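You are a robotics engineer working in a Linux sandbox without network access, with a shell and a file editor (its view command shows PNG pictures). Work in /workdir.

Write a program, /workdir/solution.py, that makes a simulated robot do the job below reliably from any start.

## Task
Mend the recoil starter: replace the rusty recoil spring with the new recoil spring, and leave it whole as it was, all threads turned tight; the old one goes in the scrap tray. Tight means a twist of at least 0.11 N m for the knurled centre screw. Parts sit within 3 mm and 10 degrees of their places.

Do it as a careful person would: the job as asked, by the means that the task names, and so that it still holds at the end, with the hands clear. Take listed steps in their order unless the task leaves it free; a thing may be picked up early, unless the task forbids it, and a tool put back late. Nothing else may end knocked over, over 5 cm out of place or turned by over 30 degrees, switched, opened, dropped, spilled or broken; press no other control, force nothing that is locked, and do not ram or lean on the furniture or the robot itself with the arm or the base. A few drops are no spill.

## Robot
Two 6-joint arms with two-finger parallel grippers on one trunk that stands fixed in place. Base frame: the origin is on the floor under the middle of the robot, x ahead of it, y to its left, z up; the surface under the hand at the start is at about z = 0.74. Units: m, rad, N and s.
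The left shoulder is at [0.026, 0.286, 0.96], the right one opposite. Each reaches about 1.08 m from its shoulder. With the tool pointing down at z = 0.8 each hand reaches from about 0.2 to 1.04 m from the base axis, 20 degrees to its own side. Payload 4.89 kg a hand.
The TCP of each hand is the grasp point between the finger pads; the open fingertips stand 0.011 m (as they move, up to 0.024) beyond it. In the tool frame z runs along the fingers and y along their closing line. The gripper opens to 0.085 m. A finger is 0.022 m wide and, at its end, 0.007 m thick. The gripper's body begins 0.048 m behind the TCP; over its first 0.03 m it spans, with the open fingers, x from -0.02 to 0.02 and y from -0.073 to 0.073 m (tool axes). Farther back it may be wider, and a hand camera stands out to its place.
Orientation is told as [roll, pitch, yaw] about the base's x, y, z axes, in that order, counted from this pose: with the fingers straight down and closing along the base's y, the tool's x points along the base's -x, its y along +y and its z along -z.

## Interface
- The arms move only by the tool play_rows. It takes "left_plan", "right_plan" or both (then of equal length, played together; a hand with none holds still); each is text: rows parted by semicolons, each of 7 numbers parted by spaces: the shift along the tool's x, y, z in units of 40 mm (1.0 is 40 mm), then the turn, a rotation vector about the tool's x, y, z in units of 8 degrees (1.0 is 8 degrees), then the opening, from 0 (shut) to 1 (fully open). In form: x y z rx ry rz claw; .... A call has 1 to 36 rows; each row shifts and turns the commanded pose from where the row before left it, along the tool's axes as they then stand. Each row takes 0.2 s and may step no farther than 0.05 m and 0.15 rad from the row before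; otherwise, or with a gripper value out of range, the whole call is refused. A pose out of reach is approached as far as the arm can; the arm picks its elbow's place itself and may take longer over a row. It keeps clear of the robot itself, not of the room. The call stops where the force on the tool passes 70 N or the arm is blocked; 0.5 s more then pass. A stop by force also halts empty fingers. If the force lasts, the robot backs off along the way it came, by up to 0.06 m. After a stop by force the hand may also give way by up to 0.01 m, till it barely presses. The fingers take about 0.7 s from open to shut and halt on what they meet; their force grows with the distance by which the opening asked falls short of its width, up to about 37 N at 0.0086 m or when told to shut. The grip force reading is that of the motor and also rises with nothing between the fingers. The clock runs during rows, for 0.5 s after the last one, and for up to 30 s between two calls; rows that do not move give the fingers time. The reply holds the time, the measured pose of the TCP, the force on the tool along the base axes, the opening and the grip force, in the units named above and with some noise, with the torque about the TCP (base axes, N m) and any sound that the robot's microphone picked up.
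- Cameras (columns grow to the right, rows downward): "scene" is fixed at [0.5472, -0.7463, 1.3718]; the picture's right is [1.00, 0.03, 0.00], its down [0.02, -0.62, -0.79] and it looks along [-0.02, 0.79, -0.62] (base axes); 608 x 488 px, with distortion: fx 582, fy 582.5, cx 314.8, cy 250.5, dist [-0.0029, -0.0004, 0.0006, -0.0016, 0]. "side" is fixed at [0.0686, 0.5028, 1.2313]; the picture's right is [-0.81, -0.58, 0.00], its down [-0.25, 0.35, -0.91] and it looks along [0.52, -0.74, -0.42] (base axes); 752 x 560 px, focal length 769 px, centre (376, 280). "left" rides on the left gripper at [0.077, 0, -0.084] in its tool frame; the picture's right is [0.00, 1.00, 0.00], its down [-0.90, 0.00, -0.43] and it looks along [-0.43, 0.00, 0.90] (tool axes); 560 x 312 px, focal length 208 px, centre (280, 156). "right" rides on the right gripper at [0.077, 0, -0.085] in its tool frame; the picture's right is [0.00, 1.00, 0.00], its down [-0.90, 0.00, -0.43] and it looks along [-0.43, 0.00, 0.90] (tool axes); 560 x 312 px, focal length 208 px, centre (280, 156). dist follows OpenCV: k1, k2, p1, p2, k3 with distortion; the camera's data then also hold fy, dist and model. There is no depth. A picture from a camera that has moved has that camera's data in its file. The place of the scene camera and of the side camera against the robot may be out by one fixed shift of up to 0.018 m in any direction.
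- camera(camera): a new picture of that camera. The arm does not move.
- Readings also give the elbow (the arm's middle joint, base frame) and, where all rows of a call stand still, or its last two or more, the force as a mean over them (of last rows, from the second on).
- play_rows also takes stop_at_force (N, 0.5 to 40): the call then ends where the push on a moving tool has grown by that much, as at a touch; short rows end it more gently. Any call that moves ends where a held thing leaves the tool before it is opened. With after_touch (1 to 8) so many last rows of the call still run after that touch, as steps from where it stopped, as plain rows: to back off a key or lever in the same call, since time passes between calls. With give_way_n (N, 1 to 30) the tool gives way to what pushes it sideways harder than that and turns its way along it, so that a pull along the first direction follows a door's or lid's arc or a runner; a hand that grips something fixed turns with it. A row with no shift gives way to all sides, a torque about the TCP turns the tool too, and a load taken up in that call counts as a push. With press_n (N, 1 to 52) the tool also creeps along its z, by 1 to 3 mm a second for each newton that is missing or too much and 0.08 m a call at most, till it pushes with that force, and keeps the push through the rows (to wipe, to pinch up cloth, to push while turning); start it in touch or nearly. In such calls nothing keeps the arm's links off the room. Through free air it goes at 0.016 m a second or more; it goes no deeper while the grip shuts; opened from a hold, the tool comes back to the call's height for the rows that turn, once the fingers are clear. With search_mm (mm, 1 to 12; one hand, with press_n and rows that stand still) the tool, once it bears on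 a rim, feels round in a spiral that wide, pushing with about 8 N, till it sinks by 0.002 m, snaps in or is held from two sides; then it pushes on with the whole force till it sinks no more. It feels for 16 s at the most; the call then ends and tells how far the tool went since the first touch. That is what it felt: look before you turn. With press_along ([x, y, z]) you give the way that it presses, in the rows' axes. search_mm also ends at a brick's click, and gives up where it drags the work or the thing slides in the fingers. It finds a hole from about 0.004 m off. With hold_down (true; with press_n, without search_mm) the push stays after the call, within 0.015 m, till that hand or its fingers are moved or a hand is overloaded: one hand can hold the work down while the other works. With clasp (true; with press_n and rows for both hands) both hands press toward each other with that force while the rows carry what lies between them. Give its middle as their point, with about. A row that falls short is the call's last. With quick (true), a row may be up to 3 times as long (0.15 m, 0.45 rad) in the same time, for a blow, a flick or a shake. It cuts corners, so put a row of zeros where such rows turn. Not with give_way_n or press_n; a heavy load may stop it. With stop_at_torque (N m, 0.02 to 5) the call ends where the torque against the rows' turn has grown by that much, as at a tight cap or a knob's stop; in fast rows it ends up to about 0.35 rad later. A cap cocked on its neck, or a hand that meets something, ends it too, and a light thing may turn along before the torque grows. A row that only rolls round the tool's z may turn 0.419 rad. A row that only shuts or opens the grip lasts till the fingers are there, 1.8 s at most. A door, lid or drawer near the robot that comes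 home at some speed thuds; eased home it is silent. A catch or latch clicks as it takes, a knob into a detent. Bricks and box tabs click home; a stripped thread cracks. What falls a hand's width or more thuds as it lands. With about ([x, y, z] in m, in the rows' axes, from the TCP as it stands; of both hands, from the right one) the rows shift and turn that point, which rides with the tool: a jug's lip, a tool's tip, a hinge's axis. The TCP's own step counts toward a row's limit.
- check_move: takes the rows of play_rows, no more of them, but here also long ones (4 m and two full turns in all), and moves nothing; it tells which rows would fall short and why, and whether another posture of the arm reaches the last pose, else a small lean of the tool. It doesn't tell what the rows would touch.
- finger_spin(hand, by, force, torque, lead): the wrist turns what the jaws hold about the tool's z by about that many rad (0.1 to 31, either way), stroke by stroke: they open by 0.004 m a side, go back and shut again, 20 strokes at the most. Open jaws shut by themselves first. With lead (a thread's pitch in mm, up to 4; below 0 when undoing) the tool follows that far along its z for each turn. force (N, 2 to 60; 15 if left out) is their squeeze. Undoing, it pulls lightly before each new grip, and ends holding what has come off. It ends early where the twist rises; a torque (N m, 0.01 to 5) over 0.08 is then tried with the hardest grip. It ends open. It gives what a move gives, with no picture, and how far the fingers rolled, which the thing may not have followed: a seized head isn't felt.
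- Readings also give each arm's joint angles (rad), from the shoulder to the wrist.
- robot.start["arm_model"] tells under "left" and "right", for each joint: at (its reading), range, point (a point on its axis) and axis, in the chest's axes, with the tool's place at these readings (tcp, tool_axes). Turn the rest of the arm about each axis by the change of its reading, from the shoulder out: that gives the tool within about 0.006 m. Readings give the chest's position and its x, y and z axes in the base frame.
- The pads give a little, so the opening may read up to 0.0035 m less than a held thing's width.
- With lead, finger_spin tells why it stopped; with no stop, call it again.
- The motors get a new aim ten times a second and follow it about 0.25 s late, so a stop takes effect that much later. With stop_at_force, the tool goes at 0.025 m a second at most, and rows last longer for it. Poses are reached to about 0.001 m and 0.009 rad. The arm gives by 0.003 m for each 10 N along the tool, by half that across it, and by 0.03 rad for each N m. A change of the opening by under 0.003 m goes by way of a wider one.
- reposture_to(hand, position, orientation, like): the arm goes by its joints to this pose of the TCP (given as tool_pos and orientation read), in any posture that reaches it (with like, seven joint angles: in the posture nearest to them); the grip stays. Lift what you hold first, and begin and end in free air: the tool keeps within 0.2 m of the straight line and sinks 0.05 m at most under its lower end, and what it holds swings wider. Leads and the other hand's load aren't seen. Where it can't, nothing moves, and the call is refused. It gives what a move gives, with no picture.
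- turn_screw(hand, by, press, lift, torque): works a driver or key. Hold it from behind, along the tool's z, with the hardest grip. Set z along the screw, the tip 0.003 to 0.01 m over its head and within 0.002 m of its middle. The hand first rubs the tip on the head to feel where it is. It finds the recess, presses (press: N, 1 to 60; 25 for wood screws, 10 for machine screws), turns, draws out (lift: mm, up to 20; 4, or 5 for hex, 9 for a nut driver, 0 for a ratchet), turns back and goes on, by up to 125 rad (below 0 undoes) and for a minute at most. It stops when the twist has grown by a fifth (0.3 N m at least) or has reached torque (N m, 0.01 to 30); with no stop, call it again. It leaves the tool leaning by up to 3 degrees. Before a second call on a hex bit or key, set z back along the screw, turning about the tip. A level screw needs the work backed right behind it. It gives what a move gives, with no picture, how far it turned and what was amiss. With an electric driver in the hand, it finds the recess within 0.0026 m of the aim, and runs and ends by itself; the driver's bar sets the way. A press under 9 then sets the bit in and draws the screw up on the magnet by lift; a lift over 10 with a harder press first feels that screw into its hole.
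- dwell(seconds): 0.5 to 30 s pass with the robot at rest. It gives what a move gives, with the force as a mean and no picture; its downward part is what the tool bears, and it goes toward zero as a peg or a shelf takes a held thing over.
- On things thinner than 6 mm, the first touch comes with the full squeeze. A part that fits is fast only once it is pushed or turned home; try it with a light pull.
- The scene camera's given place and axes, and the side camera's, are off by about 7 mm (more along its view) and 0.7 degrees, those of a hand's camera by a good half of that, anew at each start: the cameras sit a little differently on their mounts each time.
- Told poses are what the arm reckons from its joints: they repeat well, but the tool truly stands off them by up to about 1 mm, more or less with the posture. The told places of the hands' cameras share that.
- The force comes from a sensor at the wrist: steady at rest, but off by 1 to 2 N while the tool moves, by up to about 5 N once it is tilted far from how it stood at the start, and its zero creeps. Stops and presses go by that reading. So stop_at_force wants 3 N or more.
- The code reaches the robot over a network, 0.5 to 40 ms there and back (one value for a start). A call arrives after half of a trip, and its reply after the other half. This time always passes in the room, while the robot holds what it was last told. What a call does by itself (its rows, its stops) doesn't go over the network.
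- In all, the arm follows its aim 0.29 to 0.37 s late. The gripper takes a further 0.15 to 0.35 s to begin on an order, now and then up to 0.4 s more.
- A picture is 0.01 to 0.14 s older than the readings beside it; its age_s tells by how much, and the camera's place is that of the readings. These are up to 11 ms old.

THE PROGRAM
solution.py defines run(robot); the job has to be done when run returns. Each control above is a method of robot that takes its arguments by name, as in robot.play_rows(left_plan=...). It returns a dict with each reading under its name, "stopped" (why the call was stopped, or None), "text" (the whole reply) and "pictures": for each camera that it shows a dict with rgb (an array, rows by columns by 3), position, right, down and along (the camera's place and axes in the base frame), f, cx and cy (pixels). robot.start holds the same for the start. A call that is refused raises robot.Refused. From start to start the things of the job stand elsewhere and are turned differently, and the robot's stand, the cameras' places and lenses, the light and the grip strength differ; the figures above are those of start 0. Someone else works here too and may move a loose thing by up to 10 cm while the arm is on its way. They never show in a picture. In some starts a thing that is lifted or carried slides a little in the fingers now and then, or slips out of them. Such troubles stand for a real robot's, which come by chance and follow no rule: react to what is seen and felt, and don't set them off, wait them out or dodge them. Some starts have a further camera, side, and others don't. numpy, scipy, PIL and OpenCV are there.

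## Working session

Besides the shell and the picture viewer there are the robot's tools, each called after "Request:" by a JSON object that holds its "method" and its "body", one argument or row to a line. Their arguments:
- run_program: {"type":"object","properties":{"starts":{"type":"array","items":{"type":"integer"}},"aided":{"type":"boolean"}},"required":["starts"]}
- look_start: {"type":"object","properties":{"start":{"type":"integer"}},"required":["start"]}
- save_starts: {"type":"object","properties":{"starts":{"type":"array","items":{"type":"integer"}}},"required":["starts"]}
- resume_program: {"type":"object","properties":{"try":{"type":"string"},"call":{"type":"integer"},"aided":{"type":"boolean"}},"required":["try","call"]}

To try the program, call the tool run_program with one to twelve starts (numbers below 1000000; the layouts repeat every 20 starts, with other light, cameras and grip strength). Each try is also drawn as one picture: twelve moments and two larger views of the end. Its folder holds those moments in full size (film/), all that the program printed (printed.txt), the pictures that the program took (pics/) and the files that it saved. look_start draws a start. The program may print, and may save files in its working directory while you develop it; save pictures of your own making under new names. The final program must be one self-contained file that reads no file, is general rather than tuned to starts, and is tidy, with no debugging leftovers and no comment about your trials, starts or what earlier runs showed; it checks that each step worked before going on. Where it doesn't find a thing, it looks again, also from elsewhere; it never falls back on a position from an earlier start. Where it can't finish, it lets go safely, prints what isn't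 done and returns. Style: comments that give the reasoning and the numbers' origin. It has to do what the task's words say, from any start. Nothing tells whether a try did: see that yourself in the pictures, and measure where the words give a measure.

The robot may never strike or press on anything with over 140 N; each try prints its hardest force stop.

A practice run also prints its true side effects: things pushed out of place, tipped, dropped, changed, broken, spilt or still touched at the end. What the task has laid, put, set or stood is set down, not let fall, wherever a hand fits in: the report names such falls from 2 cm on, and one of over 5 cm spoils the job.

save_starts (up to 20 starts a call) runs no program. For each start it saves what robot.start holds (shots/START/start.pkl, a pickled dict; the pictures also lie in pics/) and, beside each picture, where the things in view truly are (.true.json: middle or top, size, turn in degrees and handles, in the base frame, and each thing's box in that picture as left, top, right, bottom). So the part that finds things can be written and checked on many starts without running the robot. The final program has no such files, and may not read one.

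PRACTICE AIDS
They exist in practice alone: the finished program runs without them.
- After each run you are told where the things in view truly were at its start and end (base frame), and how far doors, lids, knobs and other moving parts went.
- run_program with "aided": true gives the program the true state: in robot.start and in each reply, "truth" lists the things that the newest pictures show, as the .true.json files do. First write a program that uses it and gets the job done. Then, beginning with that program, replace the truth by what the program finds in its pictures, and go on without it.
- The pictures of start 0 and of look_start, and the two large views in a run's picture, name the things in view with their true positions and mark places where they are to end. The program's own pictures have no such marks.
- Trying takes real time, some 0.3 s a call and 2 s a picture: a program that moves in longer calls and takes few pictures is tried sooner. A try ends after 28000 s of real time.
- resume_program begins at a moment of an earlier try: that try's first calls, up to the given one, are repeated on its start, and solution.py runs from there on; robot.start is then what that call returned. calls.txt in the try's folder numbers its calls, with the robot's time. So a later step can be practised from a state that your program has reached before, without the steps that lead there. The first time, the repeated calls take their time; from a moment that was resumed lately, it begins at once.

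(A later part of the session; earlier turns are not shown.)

View /workdir/m.png

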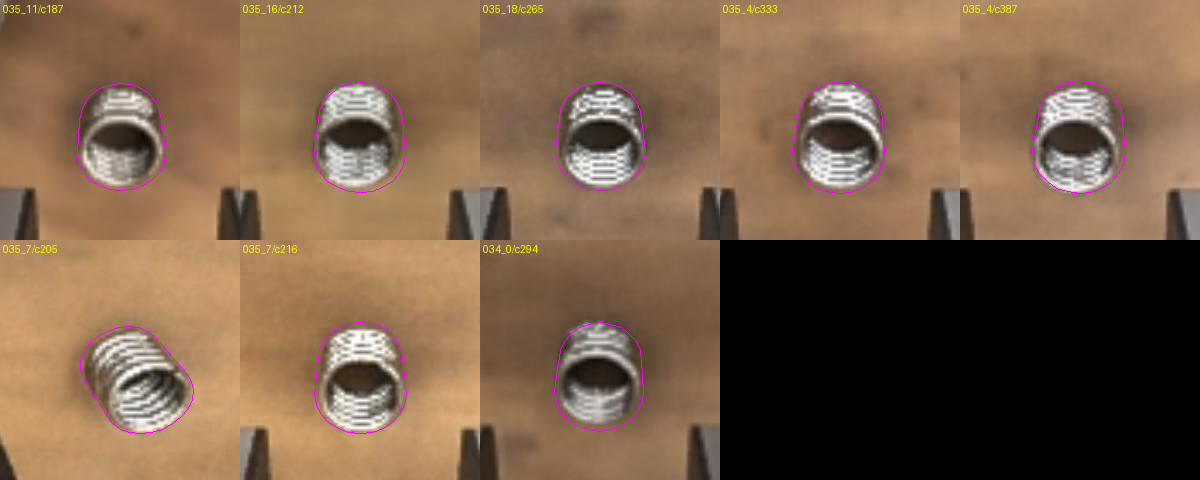

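```bash
cd /workdir && wc -l main.py && sed -n 1,420p main.py
```

```text
1274 main.py
"""Mend a recoil starter: swap its rusty recoil spring for the new one.

Everything in the starter is stacked on one upright post: spring, rope reel (with the
pawls and the friction coil riding on it), cam plate, knurled screw. One arm takes the
stack apart and builds it again, guided by its own hand camera and by touch.

Units are m, rad and N. The sizes and heights of the parts were measured on the starter
itself, by fitting their outlines in pictures from several sides. A part's place is the
middle of its underside (for the screw: of its head).
"""
import math
from collections import namedtuple

import cv2
import numpy as np
from scipy.optimize import minimize

BENCH_Z = 0.74
PLATE_Z = 0.7475        # the starter's green base plate
PLATE_HALF = 0.082
POST_TOP = 0.821
SOCKET_TOP = 0.762      # the socket of the wooden screw stand
TRAY_FLOOR = 0.7435
THREAD = 0.006          # how far the screw rises before it comes off
PITCH_MM = 1.0
RISE_PER_RAD = PITCH_MM / 1000 / (2 * math.pi)
SHANK = 0.012

LOW_Z = 0.88            # fingertips pass 12 mm over the loosened screw
HIGH_Z = 1.12           # the hand passes over the leaflet, whose top is at 1.005
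REACH = 0.88            # from the arm's first axis, tool down; the arm is straight at 0.92
TOUCH = 5               # well over the force sensor's 1 to 2 N of error in motion
TIGHT = 0.2             # N m: the 0.11 asked for, plus the thread's drag and the sensor's noise

LEAN_IN_CLUTTER = math.radians(35)  # the gripper's body still clears the starter's housing
LEAN_IN_LANE = math.radians(65)     # the gripper's body still clears the bench, with the camera on top
LEAN_BACK = math.radians(30)        # the other way round it is the camera that has to clear the bench

DOWN = np.diag([-1.0, 1.0, -1.0])   # the tool's axes at orientation [0, 0, 0]
UP = np.array([0.0, 0.0, 1.0])

# The hand camera's nominal seat in the tool frame; calibrate() finds the true one.
CAMERA_PLACE = np.array([0.077, 0.0, -0.0845])
CAMERA_AXES = np.array([[0, 1, 0], [-0.9022, 0, -0.4314], [-0.4314, 0, 0.9022]])


class Setback(Exception):
    """A step went wrong in a way that a fresh attempt can mend."""


class GiveUp(Exception):
    """The job cannot be finished."""


# ---------------------------------------------------------------- geometry

def turn(vector):
    return cv2.Rodrigues(np.array(vector, float))[0]


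def turn_vector(matrix):
    return cv2.Rodrigues(matrix)[0].ravel()


def about_z(angle):
    return turn(angle * UP)


def aslant(heading, angle):
    """The axes of an upright thing that has been tipped by angle toward heading."""
    return about_z(heading) @ turn([0, angle, 0])


def point(xy, z):
    return np.array([xy[0], xy[1], z], float)


def apart(a, b):
    """Distance seen from above."""
    return math.hypot(a[0] - b[0], a[1] - b[1])


def wrap(angle, period=2 * math.pi):
    return (angle + period / 2) % period - period / 2


def axes_of(pose):
    """A pose is x, y, z, the tilts about the base's x and y, and the yaw."""
    return turn([pose[3], pose[4], 0]) @ about_z(pose[5])


def slant_of(axes):
    """Toward where, and how far, a thing with these axes is tipped."""
    x, y, z = axes[:, 2]
    return math.atan2(y, x), math.atan2(math.hypot(x, y), z)


def pose_of(place, axes):
    heading, angle = slant_of(axes)
    tilt = angle * about_z(heading)[:, 1]
    rest = turn(tilt).T @ axes
    return np.array([*place, *tilt[:2], math.atan2(rest[1, 0], rest[0, 0])])


def tip_reach(width):
    """How far the fingertips stand beyond the TCP: they swing on links 57 mm long."""
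    sine = width / 0.1143 - 0.094
    return 0.011 + 0.05715 * (math.sqrt(1 - sine ** 2) - 0.759)


# ---------------------------------------------------------------- what things look like

# Each picture is scaled so that the bench has this colour, which takes out exposure and cast.
WOOD = np.array([170.0, 135.0, 103.0])

# Tests on r = log(red / green), y = log(green / blue) and v = log(green / the bench's green).
# The limits lie midway between the values measured on each thing and on its surroundings.
COLOURS = {
    "wood": lambda r, y, v: (abs(r - 0.23) < 0.07) & (abs(y - 0.28) < 0.11) & (abs(v) < 0.6),
    "not wood": lambda r, y, v: ~COLOURS["wood"](r, y, v),
    "dark": lambda r, y, v: (v < 0.1) & ~COLOURS["yellow"](r, y, v),
    "pine": lambda r, y, v: (abs(r - 0.16) < 0.045) & (abs(y - 0.33) < 0.07) & (v > -0.1),
    "green": lambda r, y, v: (r < -0.04) & (y > 0.04),
    "red": lambda r, y, v: (r > 0.33) & (y < 0.17),
    "rust": lambda r, y, v: (r > 0.33) & (abs(y - 0.31) < 0.16),
    "blue": lambda r, y, v: r + y < -0.15,
    "yellow": lambda r, y, v: (y - 0.6 * r > 0.33) & (r > 0),
    "cream": lambda r, y, v: (abs(r) < 0.12) & (y < 0.25) & (v > 0.2),
    "grey": lambda r, y, v: (abs(r) < 0.11) & (abs(y) < 0.11) & (v < 0.3),
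    "steel": lambda r, y, v: (abs(r) < 0.13) & (abs(y + 0.035) < 0.105),
    "shiny": lambda r, y, v: (abs(r) < 0.13) & (abs(y) < 0.14),     # takes on some of the colour round it
}


def tones(rgb):
    red, green, blue = np.moveaxis(np.log(np.maximum(rgb, 1)), -1, 0)
    return red - green, green - blue, green - math.log(WOOD[1])


# Points of an outline in the thing's own frame, with their outward directions. The colour
# weights give more inside than outside. Where a wall of the same colour faces the camera,
# the edge that shows is the wall's foot, lower by depth.
Outline = namedtuple("Outline", "points outward weights depth")

# A part's body is a stack of these, which is how it is known when it does not lie level.
Cylinder = namedtuple("Cylinder", "colour radius bottom top")


def edge(points, outward, weights, depth):
    return Outline(points, outward, np.tile(weights, (len(points), 1)), np.full(len(points), depth))


def circle(radius, z, weights, depth=0.0, count=48, centre=(0, 0)):
    angles = np.linspace(0, 2 * math.pi, count, endpoint=False)
    outward = np.c_[np.cos(angles), np.sin(angles), np.zeros(count)]
    return edge(point(centre, z) + radius * outward, outward, weights, depth)


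def rectangle(half_x, half_y, z, weights, depth=0.0, straight=0.9):
    along, one = np.linspace(-straight, straight, 20), np.ones(20)
    points = np.c_[half_x * np.r_[one, -one, along, along], half_y * np.r_[along, along, one, -one], np.full(80, z)]
    return edge(points, np.repeat([[1, 0, 0], [-1, 0, 0], [0, 1, 0], [0, -1, 0]], 20, 0), weights, depth)


class Thing:
    """rings: (colour, inner radius, outer radius, share) as seen from above at the height face.
    At least that share of the ring has the colour; a share below zero asks for other colours.
    period: the turn after which the outline repeats, or 0 for a round one."""

    def __init__(self, name, face, rings, edges, period=0.0, support=0.6):
        self.name, self.face, self.rings, self.period, self.support = name, face, rings, period, support
        self.outline = Outline(*map(np.concatenate, zip(*edges)))


class Part(Thing):
    """A part of the stack. seat: its height in the starter. width: its size where it is gripped.
    grip: the height of the TCP over it then, with the fingertips 2 mm or more clear of what is below.
    body: its cylinders, from the bottom up."""

    def __init__(self, name, seat, width, grip, body, **looks):
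        super().__init__(name, **looks)
        self.seat, self.width, self.grip = seat, width, grip
        self.opening = width + 0.014
        self.body = [Cylinder(*cylinder) for cylinder in body]
        self.widest = max(self.body, key=lambda cylinder: cylinder.radius)
        self.handle = min(self.body, key=lambda cylinder: abs(2 * cylinder.radius - width))
        self.radius, self.middle = self.widest.radius, (self.widest.bottom + self.widest.top) / 2
        self.square = 0.003 / self.radius   # a tilt that moves its rim by under 3 mm does not show in its outline
        self.rims = np.array([[circle(radius, z, (0, 0, 0), count=24).points for z in heights]
                              for _, radius, *heights in body]).reshape(len(body), -1, 3)

    def rims_at(self, pose):
        """Points round both ends of each cylinder."""
        return pose[:3] + self.rims @ axes_of(pose).T

    def hang(self, pose):
        """How far its lowest point is under its place."""
        return pose[2] - self.rims_at(pose)[..., 2].min()


STARTER = Thing(
    "starter", 0.035, period=math.pi / 2,
    rings=[("cream", 0.034, 0.046, 0.4), ("red", 0.052, 0.072, 0.15), ("green", 0.072, 0.085, 0.4)],
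    edges=[rectangle(PLATE_HALF, PLATE_HALF, PLATE_Z - BENCH_Z, (-1, 1, 0), 0.005),
           circle(0.062, 0.042, (1, -1, 0), 0.034),                     # the housing's rim
           circle(0.0523, 0.041, (0, 1, 0)),                            # the reel
           circle(0.027, 0.071, (-2, 0, 1), 0.002, count=32)])          # the cam plate
STAND = Thing(
    "screw stand", 0.0085, period=math.pi / 2,
    rings=[("pine", 0.013, 0.026, 0.5), ("pine", 0.045, 0.055, -0.6)],
    edges=[rectangle(0.03, 0.03, 0.0085, (0, 1, 0)), circle(0.0034, SOCKET_TOP - BENCH_Z, (-1, 0, 0), count=12)]
    + [circle(0.0033, 0.01, (-1, 0, 0), count=10, centre=(x, y)) for x in (-0.023, 0.023) for y in (-0.023, 0.023)])
TRAY = Thing(
    "scrap tray", 0.02, period=math.pi,
    rings=[("grey", 0.03, 0.055, 0.7), ("grey", 0.105, 0.115, -0.55)],
    edges=[rectangle(0.075, 0.06, 0.028, (-1, 0, 1), 0.022, straight=0.75)])
NEW_SPRING = Part(
    "new spring", seat=0.754, width=0.052, grip=0.0255, face=0.013,
    body=[("shiny", 0.026, 0, 0.013), ("blue", 0.023, 0.013, 0.013), ("shiny", 0.01, 0.013, 0.013)],
    rings=[("blue", 0.012, 0.021, 0.5), ("blue", 0.03, 0.04, -0.8)],
    edges=[circle(0.0234, 0.0133, (-1, 0, 0.3)), circle(0.0094, 0.0133, (1, 0, -0.3), count=24)])
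OLD_SPRING = Part(
    "rusty spring", seat=0.754, width=0.052, grip=0.0255, face=0.011, support=0.25,
    body=[("rust", 0.026, 0, 0.013)],
    rings=[("rust", 0.012, 0.025, 0.5), ("rust", 0.033, 0.04, -0.7)],
    edges=[circle(0.0262, 0.0125, (0.6, 0.6, -1.8), 0.012), circle(0.019, 0.0125, (-1, 0, 0), count=24)])
REEL = Part(
    "rope reel", seat=0.767, width=0.056, grip=0.039, face=0.014,
    body=[("cream", 0.052, 0, 0.014), ("cream", 0.028, 0.014, 0.026)],
    rings=[("cream", 0.036, 0.049, 0.6), ("yellow", 0.0, 0.035, 0.06), ("cream", 0.058, 0.068, -0.6)],
    edges=[circle(0.0523, 0.014, (0, 0.5, 0.5), count=72)])
COIL = Part(
    "friction coil", seat=0.793, width=0.02, grip=0.0325, face=0.014,
    body=[("not wood", 0.01, 0, 0.016)],
    rings=[("not wood", 0.0, 0.01, 0.5), ("wood", 0.02, 0.027, 0.6)],
    edges=[circle(0.0098, 0.0153, (0, 0, 1), count=24), circle(0.0076, 0.0153, (0, 0, -1), count=24)])
CAM_PLATE = Part(
    "cam plate", seat=0.809, width=0.026, grip=0.029, face=0.003,
    body=[("steel", 0.027, 0, 0.0026), ("steel", 0.013, 0.0026, 0.012)],
    rings=[("steel", 0.013, 0.024, 0.7), ("steel", 0.032, 0.04, -0.6)],
    edges=[circle(0.0268, 0.0026, (-1.6, 0, 1), 0.0016)])
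SCREW = Part(
    "centre screw", seat=0.822, width=0.024, grip=0.0255, face=0.01, support=0.45,
    body=[("shiny", 0.003, -SHANK, 0), ("yellow", 0.012, 0, 0.014)],
    rings=[("yellow", 0.0, 0.01, 0.6), ("yellow", 0.02, 0.027, -0.75)],
    edges=[circle(0.0114, 0.0137, (0.5, 0.3, -1.3), 0.0134)])


# ---------------------------------------------------------------- seeing

class View:
    """A picture from the hand camera. The camera is placed from the tool's own reading,
    so that what is seen and where the hand goes share one frame. mount is the turn and
    the shift of the camera off its nominal seat."""

    def __init__(self, picture, tcp, axes, width, mount):
        rgb = cv2.GaussianBlur(picture["rgb"].astype(np.float32), (0, 0), 0.6) + 4
        r, y = (np.log(rgb[..., i] / rgb[..., i + 1]) for i in (0, 1))
        bench = rgb[(abs(r - 0.28) < 0.16) & (abs(y - 0.3) < 0.18)]
        self.rgb = (rgb * (WOOD / np.median(bench, axis=0) if len(bench) else 1)).astype(np.float32)
        self.origin, self.frame = tcp + axes @ CAMERA_PLACE, CAMERA_AXES @ axes.T
        self.focal, self.middle = picture["f"], np.array([picture["cx"], picture["cy"]]) - 0.5
        self.mount = mount
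        self.clear = self.past_fingers(tcp, axes, width)
        shades = tones(self.rgb)
        self.has = {colour: cv2.morphologyEx(np.uint8(test(*shades)), cv2.MORPH_CLOSE, np.ones((5, 5))) > 0
                    for colour, test in COLOURS.items()}    # with the holes that glare leaves filled in

    def pixels(self, points, mount=None):
        mount = self.mount if mount is None else mount
        ahead = ((points - self.origin) @ self.frame.T - mount[3:]) @ turn(mount[:3])
        return ahead[..., :2] / np.maximum(ahead[..., 2:], 1e-3) * self.focal + self.middle

    def past_fingers(self, tcp, axes, width):
        """The mask of the pixels that the gripper leaves free."""
        clear = np.zeros(self.rgb.shape[:2], np.uint8)
        clear[3:-25, 3:-3] = 1
        tip = tip_reach(width)
        finger = np.array([[0.013, -0.001, tip + 0.002], [0.013, 0.01, tip + 0.002], [0.015, 0.014, tip - 0.035],
                           [0.019, 0.04, tip - 0.045], [0.021, 0.065, -0.06], [0.02, -0.003, -0.06],
                           [-0.013, -0.002, tip - 0.04], [-0.013, -0.001, tip]]) + [0, width / 2, 0]
        for side in (-1, 1):
            corners = self.pixels(tcp + (finger * [1, side, 1]) @ axes.T)
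            cv2.fillPoly(clear, [np.round(corners).astype(np.int32)], 0)
        return clear

    def hide(self, part, pose):
        """Leave out what a held part covers."""
        hull = cv2.convexHull(np.round(self.pixels(part.rims_at(pose).reshape(-1, 3))).astype(np.int32))
        cv2.fillConvexPoly(self.clear, hull, 0)
        cv2.polylines(self.clear, [hull], True, 0, 12)      # and 3 mm round it

    @staticmethod
    def sample(image, at):
        at = at.astype(np.float32)
        return cv2.remap(image, at[..., 0], at[..., 1], cv2.INTER_LINEAR)

    def edges(self, at, normals, weights, reach):
        """Look across an outline for the steepest fall of its colour, to a part of a pixel."""
        steps = np.arange(-reach - 1, reach + 1.01, 0.25)
        profile = (self.sample(self.rgb, at[:, None] + normals[:, None] * steps[:, None]) * weights[:, None]).sum(-1)
        fall, steps = profile[:, :-6] - profile[:, 6:], steps[3:-3]
        best, most = fall.argmax(1), fall.max(1)
        share = np.clip(fall - 0.7 * most[:, None], 0, None) * (abs(steps - steps[best, None]) < 1.6)
        found = at + normals * ((share * steps).sum(1) / np.maximum(share.sum(1), 1e-9))[:, None]
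        seen = self.sample(self.clear, found[None])[0] > 0
        return found, seen, seen & (most > 6) & (best > 0) & (best < len(steps) - 1)

    def snap(self, at, normals, weights, reach):
        """Shift a whole outline to where it matches the picture best."""
        shifts = np.mgrid[-reach:reach + 1:2, -reach:reach + 1:2].reshape(2, -1).T
        tried = at + shifts[:, None]
        fall = self.sample(self.rgb, tried - 2 * normals) - self.sample(self.rgb, tried + 2 * normals)
        match = np.tanh((fall * weights).sum(-1) / 40) * self.sample(self.clear, tried)
        return tried[match.sum(1).argmax()]


class Plan:
    """A view redrawn as seen from straight above, true to scale at the height z."""

    def __init__(self, view, centre, half, z, cell=0.002):
        steps = np.arange(-half, half + cell / 2, cell)
        self.cell = cell
        self.xy = np.stack(np.meshgrid(centre[0] + steps, centre[1] + steps, indexing="ij"), -1)
        at = view.pixels(np.dstack([self.xy, np.full(self.xy.shape[:2], z)]))
        self.seen = view.sample(view.clear, at) > 0
        self.tones = tones(view.sample(view.rgb, at))

    def has(self, colour):
        return COLOURS[colour](*self.tones) & self.seen

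    def distance(self, xy):
        return np.linalg.norm(self.xy - np.asarray(xy)[:2], axis=-1)

    def matches(self, rings, count=3):
        """The places that show this pattern of coloured rings, the best first."""
        score = np.ones(self.seen.shape)
        for colour, inner, outer, share in rings:
            steps = np.arange(-round(outer / self.cell), round(outer / self.cell) + 1) * self.cell
            radius = np.hypot(steps, steps[:, None])
            ring = ((radius >= inner) & (radius <= outer)).astype(np.float32)
            wanted = self.has(colour) if share > 0 else self.seen & ~self.has(colour)
            hit, seen = (cv2.filter2D(mask.astype(np.float32), -1, ring / ring.sum(), borderType=cv2.BORDER_CONSTANT)
                         for mask in (wanted, self.seen))
            found = hit / np.maximum(seen, 0.55)
            score *= found * (found >= abs(share))
        for _ in range(count):
            if not score.any():
                return
            xy = self.xy.reshape(-1, 2)[score.argmax()]
            yield xy
            score[self.distance(xy) < 0.025] = 0


def outline_in(view, outline, pose):
    """The outline's points, outward and along directions, in the base frame."""
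    axes = axes_of(pose)
    points, outward = pose[:3] + outline.points @ axes.T, outline.outward @ axes.T
    facing = np.clip(((view.origin - points) * outward).sum(1) / 0.002, 0, 1)
    return points - np.outer(facing * outline.depth, axes[:, 2]), outward, np.cross(axes[:, 2], outward)


def fit(views, thing, guess, spread, reaches=(5, 3, 2), snap=0, calibrate=False):
    """Move a thing's pose until its outline lies on the edges in the views.

    spread tells how far each number of the guess may be out; 0 holds it. With calibrate the
    camera's mount is fitted too (it is off by some 5 mm and 0.01 rad) and stored in the views.
    Gives the pose and its support: the share of the outline in sight that is within a pixel of an edge.
    """
    outline, mount = thing.outline, views[0].mount
    guess, state = np.r_[guess, np.zeros(6)], np.r_[guess, mount]
    spread = np.r_[spread, np.repeat([0.01, 0.005], 3) * calibrate]
    free = spread > 0

    def misses(state):
        return np.concatenate([
            ((view.pixels(outline_in(view, outline, state)[0], state[6:]) - found) * normals).sum(1)[good]
            for view, (normals, found, _, good) in zip(views, marks)])

    for index, reach in enumerate(reaches):
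        marks = []
        for view in views:
            points, outward, along = outline_in(view, outline, state)
            at, out, on = (view.pixels(points + 1e-4 * way, state[6:]) for way in (0, outward, along))
            normals = (on - at)[:, ::-1] * [1, -1]
            normals *= (np.sign(((out - at) * normals).sum(1)) / (np.linalg.norm(normals, axis=1) + 1e-12))[:, None]
            if snap and index == 0:
                at = view.snap(at, normals, outline.weights, snap)
            marks.append((normals, *view.edges(at, normals, outline.weights, reach)))
        # A Gauss-Newton step, in units of the spread; far-off edges lose their say (Cauchy weights).
        left = misses(state)
        slope = np.array([misses(state + step / 100) - left for step in np.diag(spread)[free]]).T * 100
        pull = (guess - state)[free] / spread[free]
        change = np.zeros(len(pull))
        for scale in [10 * reach] + 7 * [max(0.4, reach / 5)]:
            weighted = slope.T / (scale ** 2 + (left + slope @ change) ** 2)
            change = np.linalg.solve(weighted @ slope + np.eye(len(pull)), pull - weighted @ left)
        state[free] += change * spread[free]
    mount[:] = state[6:]
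    in_sight = max(sum(seen.sum() for _, _, seen, _ in marks), 0.4 * len(outline.points) * len(views))
    return state[:6], (abs(misses(state)) < 1).sum() / in_sight


def detect(view, thing, near, within, z=BENCH_Z):
    """The pose of a thing that rests level at the height z, at most so far from near; or None."""
    plan = Plan(view, near, within + thing.rings[-1][2] + 0.006, z + thing.face)
    yaws = np.arange(0, thing.period, math.pi / 12) if thing.period else [0.0]
    # The rings place a thing with corners only to about 20 mm, so its fit starts from all round.
    asides = [(0, 0), (0.015, 0), (-0.015, 0), (0, 0.015), (0, -0.015)] if thing.period else [(0, 0)]
    spread = [0.01, 0.01, 0, 0, 0, 0.2 * bool(thing.period)]
    # From high up a part is 20 pixels across and glare eats its edges; the close look settles it.
    needed = thing.support / 2 if isinstance(thing, Part) and view.origin[2] > HIGH_Z else thing.support
    for xy in plan.matches(thing.rings):
        pose, support = max((fit([view], thing, [*(xy + aside), z, 0, 0, yaw], spread, snap=8)
                             for aside in asides for yaw in yaws), key=lambda result: result[1])
        if support >= needed and apart(pose, near) <= within:
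            return pose
    return None
```

```bash
cd /workdir && sed -n 420,860p main.py
```

```text
def likeness(views, part, pose):
    """How well a part drawn at pose matches the views, from 0 to 1: the share of the drawing that has
    its colours, times the share of a 4 pixel margin round it that does not have its main colour."""
    rims, axis = part.rims_at(pose), axes_of(pose)[:, 2]
    counts, area = np.zeros(4), 1.0
    for view in views:
        at = view.pixels(rims)
        corner, end = np.clip([at.min((0, 1)) - 6, at.max((0, 1)) + 7], 0, view.clear.shape[::-1]).astype(int)
        window = np.s_[corner[1]:end[1], corner[0]:end[0]]
        clear = view.clear[window] > 0
        if not clear.any():
            continue
        hulls = [cv2.convexHull((16 * (points - corner)).astype(np.int32)) for points in at]
        area += max(map(cv2.contourArea, hulls)) / 16 ** 2
        drawn = np.zeros(clear.shape, np.uint8)
        from_above = (view.origin - pose[:3]) @ axis > part.body[-1].bottom
        for index in range(len(hulls))[::1 if from_above else -1]:      # the nearest last
            cv2.fillConvexPoly(drawn, hulls[index], index + 1, shift=4)
        right = np.choose(drawn, [False] + [view.has[cylinder.colour][window] for cylinder in part.body])
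        margin = (cv2.dilate(drawn, np.ones((9, 9))) > 0) & (drawn == 0)
        counts += [np.count_nonzero(mask & clear)
                   for mask in (right, drawn > 0, margin & ~view.has[part.widest.colour][window], margin)]
    # What the fingers hide is left out, as long as that is less than a third.
    return counts[0] / max(counts[1], area / 1.5) * counts[2] / max(counts[3], 1)


def lumps(views, part, near, within, ruled_out):
    """The places in space where two or more views agree on a lump of about the part's size and colours."""
    colours = {cylinder.colour for cylinder in part.body if cylinder.radius > part.radius / 2}
    heights, scores = BENCH_Z + np.arange(0.006, 0.09, 0.01), []
    for z in heights:
        plans = [Plan(view, near, within, z) for view in views]
        seen = sum(plan.seen for plan in plans)
        agree = sum(np.any([plan.has(colour) for colour in colours], 0) for plan in plans)
        solid = ((agree == seen) & (seen > 1)).astype(np.float32)
        inner, outer = (cv2.GaussianBlur(solid, (0, 0), size * part.radius / plans[0].cell) for size in (0.6, 1.2))
        scores.append(inner - outer)
    scores = np.array(scores)
    for place in ruled_out:
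        scores[:, plans[0].distance(place) < 0.04] = 0
    for _ in range(6):
        level, *cell = np.unravel_index(scores.argmax(), scores.shape)
        if scores.max() < 0.05:
            return
        place = point(plans[0].xy[tuple(cell)], heights[level])
        yield place
        scores[:, plans[0].distance(place) < 1.5 * part.radius] = 0


def fallen_pose(views, part, near, within, ruled_out=()):
    """The pose of a part that may lie any way up, and its likeness."""

    def posed(middle, axes, change=np.zeros(5)):
        axes = axes @ turn([*change[3:], 0])
        pose = pose_of(middle + change[:3] - part.middle * axes[:, 2], axes)
        pose[2] = max(pose[2], BENCH_Z + part.hang(pose))
        return pose

    def cost(pose):
        # A cam plate on its hub has the outline of one that hovers upright, so height costs a little.
        return 3 * (pose[2] - part.hang(pose)) - likeness(views, part, pose)

    def refined(pose):
        axes = axes_of(pose)
        middle = pose[:3] + part.middle * axes[:, 2]
        steps = np.vstack([np.zeros(5), np.diag(3 * [part.radius / 4] + 2 * [0.3])])
        best = minimize(lambda change: cost(posed(middle, axes, change)), steps[0],
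                        method="Nelder-Mead", options={"initial_simplex": steps, "maxfev": 120})
        return posed(middle, axes, best.x)

    eighths = np.arange(8) * math.pi / 4
    tilts = eighths[:2] / 2 if part is REEL else eighths[:5]    # a reel that has gone right over is past saving
    ways = [aslant(heading, tilt) for tilt in tilts for heading in eighths[:8 if 0 < tilt < 3 else 1]]
    poses = [posed(middle, axes) for middle in lumps(views, part, near, within, ruled_out) for axes in ways]
    if not poses:
        return None, 0.0
    for keep in (16, 5, 2):
        poses = [refined(pose) for pose in sorted(poses, key=cost)[:keep]]
    pose = min(poses, key=cost)
    return pose, likeness(views, part, pose)


def pawl_yaw(view, reel):
    """The direction of the line through the two yellow pawls, whose tops are 0.038 over the reel's underside."""
    plan = Plan(view, reel, 0.034, reel[2] + 0.038, cell=0.0005)
    spots = plan.xy[plan.has("yellow")]
    if len(spots) < 400:    # a third of one pawl
        raise Setback("the pawls are not to be seen on the reel")
    (xx, xy), (_, yy) = np.cov(spots.T)
    return math.atan2(2 * xy, xx - yy) / 2


def riders(view, reel):
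    """Whether both pawls, 0.018 from its middle, are on a reel that is off the post; and whether the coil is."""
    plan = Plan(view, reel, 0.025, reel[2] + 0.04, cell=0.001)
    across, along = np.moveaxis((plan.xy - reel[:2]) @ about_z(reel[5])[:2, :2], -1, 0)
    pawls = [plan.has("yellow")[(abs(across - side) < 0.004) & (abs(along) < 0.012)].mean() for side in (-0.018, 0.018)]
    # Sighted from the side, the coil's dark mouth covers 0.4 or more of this spot; the bare hub leaves 0.15 dark.
    plan = Plan(view, reel, 0.006, reel[2] + 0.044, cell=0.0005)
    return min(pawls) > 0.35, plan.has("dark")[plan.distance(reel) < 0.006].mean() > 0.27


def coil_pose(views, rough):
    """The coil is about as long as it is wide, so its outline does not tell how it lies. Standing, it
    shows a bright ring; on its side it shows its turns as stripes, 3.2 mm apart along its axis."""
    middle = rough[:3] + COIL.middle * axes_of(rough)[:, 2]
    standing = detect(views[1], COIL, middle, 0.01)
    if standing is not None:
        return standing
    plans = [Plan(view, middle, 0.014, BENCH_Z + 0.018, cell=0.0005) for view in views]

    def stripes(axes):
        wave = np.exp(2j * math.pi * (plans[0].xy @ axes[:2, 2]) / 0.0032 - (plans[0].distance(middle) / 0.007) ** 2)
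        return sum(abs((wave * plan.tones[2]).sum()) for plan in plans)

    axes = max((aslant(heading, math.pi / 2) for heading in np.arange(0, math.pi, 0.05)), key=stripes)
    return pose_of(point(middle, BENCH_Z + COIL.radius) - COIL.middle * axes[:, 2], axes)


def roomy_yaw(view, part, pose):
    """The yaw of the hand at which both open fingers come down over bare bench."""
    plan = Plan(view, pose, 0.07, BENCH_Z)
    offset, bare = plan.xy - pose[:2], plan.has("wood")

    def room(yaw):
        across, along = np.moveaxis(abs(offset @ about_z(yaw)[:2, :2]), -1, 0)
        under = (across < 0.016) & (along > part.radius + 0.005) & (along < part.radius + 0.032) & plan.seen
        return bare[under].mean() - 0.05 * abs(yaw) if under.any() else 0

    return max(np.radians(np.arange(-90, 91, 15)), key=room)


def fallen_grip(part, pose, axes, later_up):
    """Where the TCP goes to take a fallen part with the tool's axes so, and how wide the part is there.
    later_up is the direction that will point up when the part is put down."""
    rims = part.rims_at(pose)
    from_its_top = axes_of(pose)[:, 2] @ axes[:, 2] < -0.8
    held = rims[part.body.index(part.handle if from_its_top else part.widest)]
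    across = (held if from_its_top else rims.reshape(-1, 3)) @ axes[:, 1]
    width = np.ptp(across)
    tip = held.mean(0) + 0.006 * axes[:, 2]     # the pads reach past its middle
    tip += axes[:, 1] * (across.min() + width / 2 - tip @ axes[:, 1])
    # The corners of the open fingertips stay 2.5 mm over what the part rests on, now and later.
    for up, bottom in ((later_up, (held @ later_up).min()), (UP, rims[..., 2].min())):
        corner = tip @ up - abs(up @ axes[:, :2]) @ [0.011, width / 2 + 0.014]
        tip += up * max(0, bottom + 0.0025 - corner)
    return tip - tip_reach(width) * axes[:, 2], width


# ---------------------------------------------------------------- moving

class Arm:
    def __init__(self, robot, hand):
        self.robot, self.hand, self.reading = robot, hand, robot.start
        model = robot.start["arm_model"][hand]
        self.base = np.add(robot.start["chest position"], model["point"][0])[:2]
        self.wrist_sign = np.sign(np.dot(model["axis"][-1], model["tool_axes"][2]))
        self.side = np.sign(self.base[1])
        self.claw = 1.0
        self.mount = np.zeros(6)
        self.aim = self.tcp, self.axes      # the commanded pose, from which rows count

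    def read(self, name):
        return np.array(self.reading[f"{self.hand}_{name}"])

    @property
    def tcp(self):
        return self.read("tool_pos")

    @property
    def axes(self):
        roll, pitch, yaw = self.read("orientation")
        return about_z(yaw) @ turn([0, pitch, 0]) @ turn([roll, 0, 0]) @ DOWN

    @property
    def width(self):
        return float(self.read("grip_width"))

    def bearing(self, xy):
        return math.atan2(xy[1] - self.base[1], xy[0] - self.base[0])

    def within(self, xy, reach):
        """xy, drawn in toward the arm's base if it lies farther out than reach."""
        return self.base + (np.asarray(xy)[:2] - self.base) * min(1, reach / apart(xy, self.base))

    def plan(self, rows):
        return {f"{self.hand}_plan": ";".join(" ".join(f"{v:.5f}" for v in [*row, self.claw]) for row in rows)}

    def play(self, rows, **options):
        """Gives why the rows were stopped, or None."""
        for first in range(0, len(rows), 36):
            self.reading = self.robot.play_rows(**self.plan(rows[first:first + 36]), **options)
            if self.reading["stopped"]:
                self.aim = self.tcp, self.axes
                break
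        return self.reading["stopped"]

    def rows_to(self, tcp, axes, step):
        start, facing = self.aim
        change = facing.T @ axes
        roll = math.atan2(change[1, 0] - change[0, 1], change[0, 0] + change[1, 1])
        swing = turn_vector(change @ about_z(-roll))
        # Roll the way round that does not cross the wrist's stop, which lies near half a turn.
        wrist = self.read("joint angles")[-1]
        roll = self.wrist_sign * (np.clip(wrap(wrist + self.wrist_sign * roll), -3, 3) - wrist)
        count = max(1, math.ceil(max(np.linalg.norm(tcp - start) / step, (abs(roll) + np.linalg.norm(swing)) / 0.14)))
        stages = [facing @ turn(swing * k / count) @ about_z(roll * k / count) for k in range(count + 1)]
        return [[*(a.T @ (tcp - start) / count / 0.04), *(turn_vector(a.T @ b) / math.radians(8))]
                for a, b in zip(stages, stages[1:])]

    def move(self, tcp, axes=None, step=0.03, guard=None):
        """Go in a straight line and come to rest. guard ends the move at a touch of that force."""
        axes = self.aim[1] if axes is None else axes
        options = {"stop_at_force": guard} if guard else {}
        stopped = self.play(self.rows_to(tcp, axes, 0.005 if guard else step) + 2 * [6 * [0]], **options)
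        if not stopped:
            # The joints hunt by half a millimetre about their aim, so a reading counts only by half.
            trust = 0.5 if np.linalg.norm(self.tcp - tcp) < 0.0015 else 1.0
            self.aim = tcp + trust * (self.tcp - tcp), axes @ turn(trust * turn_vector(axes.T @ self.axes))
        elif not guard:
            raise Setback(stopped)
        return stopped

    def move_to_height(self, z, **options):
        return self.move(point(self.aim[0], z), **options)

    def settle(self, tcp, axes):
        """A short move that has to end well within the 1 mm of play that the parts have."""
        for _ in range(3):
            if self.move(tcp, axes, guard=TOUCH):
                raise Setback("something is in the way")
            if apart(self.tcp, tcp) < 0.0004:
                break

    def travel(self, tcp, axes):
        """Up first and down last, so that the crossing is at the greater height."""
        if tcp[2] > self.tcp[2] + 0.002:
            self.move_to_height(tcp[2])
        self.move(point(tcp, max(tcp[2], self.aim[0][2])), axes)
        if tcp[2] < self.tcp[2] - 0.002:
            self.move(tcp, axes)

    def reaches(self, tcp, axes):
        return "every row is in reach" in self.robot.check_move(**self.plan(self.rows_to(tcp, axes, 0.15)))["text"]

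    def grip(self, width):
        self.claw = min(1.0, width / 0.085)
        self.play([6 * [0]])

    def feel_for_hole(self):
        self.play(4 * [6 * [0]], press_n=8, search_mm=3.5, press_along=(-UP @ self.axes).tolist())
        self.aim = self.tcp, self.axes

    def spin(self, angle, force, torque):
        """Turn the screw between the fingers, following its thread. Gives how far the fingers rolled."""
        self.reading = self.robot.finger_spin(hand=self.hand, by=angle, force=force, torque=torque,
                                              lead=math.copysign(PITCH_MM, angle))
        self.aim = self.tcp, self.axes
        self.claw = 0.0 if self.read("finger_force") > 5 else self.width / 0.085
        return abs(self.reading.get("fingers rolled", 0.0))

    def look(self):
        picture = self.robot.camera(camera=self.hand)["pictures"][self.hand]
        return View(picture, self.tcp, self.axes, self.width, self.mount)


# ---------------------------------------------------------------- the job

# A part in the fingers: its place and its axes in the tool frame, and the opening that it fills.
Grip = namedtuple("Grip", "part place axes width")


class Job:
    def __init__(self, robot):
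        self.arm, self.idle = Arm(robot, "left"), Arm(robot, "right")
        self.post = self.stand = self.tray = None
        self.seen = {}          # part -> where it was last seen or left
        self.spots = {}         # part -> its spot on the bench
        self.bench = None       # cells of the bench, and how much bare room lies round each
        self.held = None
        self.reel_yaw = None    # how the reel was turned in the starter
        self.coil_rides = True  # whether the coil goes along on the reel
        self.jolted = False     # whether moving the reel has met with a setback
        self.raised = 0.0       # how far the screw stands off its seat, reckoned from the turns

    def steps(self):
        return [
            ("find the starter, the screw stand, the tray and the new spring", self.survey),
            ("undo the centre screw", self.unscrew),
            ("put the screw in its stand", lambda: self.shift(SCREW, self.into_stand)),
            ("take the cam plate off", lambda: self.shift(CAM_PLATE, self.onto_bench)),
            ("take the reel off", lambda: self.shift(REEL, self.onto_bench)),
            ("put the rusty spring in the scrap tray", lambda: self.shift(OLD_SPRING, self.into_tray)),
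            ("fit the new spring", lambda: self.shift(NEW_SPRING, self.onto_post)),
            ("put the reel back", lambda: self.shift(REEL, self.onto_post)),
            ("see that the friction coil is on the post", self.coil_home),
            ("put the cam plate back", lambda: self.shift(CAM_PLATE, self.onto_post)),
            ("put the screw back and turn it tight", self.screw_home),
        ]

    # ------------------------------------------------------------ finding things

    def look_down(self, xy, yaw=0.0):
        self.arm.travel(point(self.arm.within(xy, REACH), LOW_Z), about_z(yaw) @ DOWN)
        return self.arm.look()

    def views_from_high(self, near):
        """Views of the bench, first about near and then from elsewhere, each with the spot it is aimed at."""
        arm = self.arm
        arm.grip(0.085)
        for ahead, aside in [(0, 0), (-0.2, 0), (0.2, 0), (0, -0.3), (0, 0.3), (-0.2, -0.3), (0.2, -0.3)]:
            spot = np.add(near[:2], [ahead, aside * arm.side])
            # Keep 0.3 m off the idle hand and short of the wall behind the bench; the lens is wide enough.
            xy = arm.within([max(spot[0], 0.3), arm.side * max(arm.side * spot[1], -0.25)], 0.76)
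            yaw = arm.bearing(spot) if apart(xy, spot) > 0.1 else 0
            arm.travel(point(xy, HIGH_Z), about_z(yaw) @ DOWN)
            yield arm.look(), spot

    def seek(self, thing, near):
        for view, spot in self.views_from_high(near):
            pose = detect(view, thing, spot, 0.4)
            if pose is not None:
                return pose
        raise Setback(f"the {thing.name} is nowhere to be seen")

    def rests(self, part, near):
        """Where a part may stand upright: about which spot, how far from it, and at what height."""
        rests = [(self.post, 0.006, part.seat + THREAD * (part is SCREW))]
        if part is OLD_SPRING:
            rests.append((self.tray, 0.05, TRAY_FLOOR))
        return rests + [(self.stand, 0.006, SOCKET_TOP) if part is SCREW else (near, 0.2, BENCH_Z)]

    def locate(self, part):
        """An upright part's pose and the view that shows it, with the hand over it."""
        for _ in range(3):
            near = self.seen[part]
            view = self.look_down(near)
            # One picture has no depth, so each thing that the part may rest on is tried.
            poses = (detect(view, part, *rest) for rest in self.rests(part, near))
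            pose = next((pose for pose in poses if pose is not None), None)
            if pose is None:
                break
            self.seen[part] = pose
            if apart(pose, near) < 0.02:
                return pose, view
        raise Setback(f"the {part.name} does not stand where it was")

    def beyond(self, xy):
        """How far xy lies past the post, toward the tall leaflet."""
        return (np.asarray(xy)[..., :2] - self.post) @ self.post / np.linalg.norm(self.post)

    def may_lie(self, part, pose):
        """Whether a find is worth following: no known look-alike, in reach and short of the leaflet."""
        if part is SCREW and apart(pose, self.post) < 0.03 and pose[2] < CAM_PLATE.seat:
            return False    # a pawl
        if part is COIL and apart(pose, self.stand) < 0.04:
            return False    # the screw
        return apart(pose, self.tray) < 0.1 or (apart(pose, self.arm.base) < REACH + 0.03 and self.beyond(pose) < 0.12)

    def leads(self, part):
        """Where to look closely for a lost part: where it was, then whatever looks like it from high up."""
        near = self.seen[part]
        yield near
        views, ruled_out = [], []
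        for view, _ in self.views_from_high(near):
            views.append(view)
            pose, alike = fallen_pose(views, part, near, 0.4, ruled_out)
            if alike > 0.35:
                ruled_out.append(pose)
                if self.may_lie(part, pose):
                    yield pose

    def hunt(self, part):
        """The pose of a part that may lie any way up, seen from three sides, and one of the views."""
        self.arm.grip(0.085)
        for near in self.leads(part):
            for _ in range(3):
                xy = near[:2] - max(0, self.beyond(near) - 0.08) * self.post / np.linalg.norm(self.post)
                views = [self.look_down(xy, yaw) for yaw in (-math.pi / 2, 0, math.pi / 2)]
                pose, alike = fallen_pose(views, part, near, 0.15)
                if alike < 0.35 or not self.may_lie(part, pose):
                    break
                if apart(pose, near) < 0.03:
                    # A part scores over 0.6 and the corner of a larger thing up to 0.5; for the coil,
                    # which has no colour of its own, the figures are 0.72 and 0.65.
                    if alike < (0.68 if part is COIL else 0.55):
                        break
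                    self.seen[part] = coil_pose(views, pose) if part is COIL else pose
                    return self.seen[part], views[1]
                near = pose
        raise GiveUp(f"the {part.name} is nowhere to be seen within reach")

    def survey(self):
        for arm in (self.arm, self.idle):
            arm.move_to_height(max(HIGH_Z, arm.tcp[2]))
        self.park(self.idle)
        starter = self.seek(STARTER, (0.6, 0.1))
        if starter[1] * self.arm.side < -0.05:      # better reached by the other arm
            self.arm, self.idle = self.idle, self.arm
            self.park(self.idle)
        self.post = starter[:2]
        stand = self.seek(STAND, self.post)
        self.calibrate(starter, stand)
        self.seen = {part: self.post for part in (SCREW, CAM_PLATE, REEL, OLD_SPRING)}
        self.seen[COIL] = front = self.post - [0.1, 0]      # where to begin, should it ever have to be looked for
        self.bench = self.map_bench(front)
        self.tray = self.seek(TRAY, self.stand)
        self.seen[NEW_SPRING] = self.seek(NEW_SPRING, front)

    @staticmethod
    def park(arm):
        arm.travel(np.array([0.45, 0.55 * arm.side, HIGH_Z + 0.03]), DOWN)

    def calibrate(self, starter, stand):
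        """Find the post and the camera's mount together. The starter is fixed, so whatever
        seems to move as the wrist turns over it, or as the hand steps aside, is the mount's error."""
        arm = self.arm
        views = [self.look_down(starter)]
        starter, _ = fit(views, STARTER, starter, [0.02, 0.02, 0, 0, 0, 0.1], snap=24)
        for yaw in (math.pi / 2, -math.pi / 2):
            arm.travel(point(starter, LOW_Z - 0.01), about_z(yaw) @ DOWN)
            views.append(arm.look())
        views.append(self.look_down((starter[:2] + 2 * stand[:2]) / 3))
        starter, support = fit(views, STARTER, starter, [0.02, 0.02, 0, 0, 0, 0.1], (8, 5, 3, 2, 2), 24, calibrate=True)
        stand = detect(self.look_down(stand), STAND, stand, 0.03)
        if support < 0.6 or stand is None:
            arm.mount[:] = 0
            raise Setback("the close views do not bear out the view from high up")
        self.post, self.stand = starter[:2], stand[:2]

    def map_bench(self, near):
        """Cells of the bench, and how much bare room lies round each."""
        view, spot = next(self.views_from_high(near))
        plan = Plan(view, spot, 0.5, BENCH_Z, cell=0.005)
        bare = cv2.medianBlur(plan.has("wood").astype(np.uint8), 3)     # knots in the wood are no obstacle
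        return plan.xy, cv2.distanceTransform(np.pad(bare, 1), cv2.DIST_L2, 5)[1:-1, 1:-1] * plan.cell

    def roomy_spot(self, xy, room, needed):
        """The cell near the starter that has room for the open hand, on the robot's side of the leaflet."""
        reach = np.linalg.norm(xy - self.arm.base, axis=-1)
```

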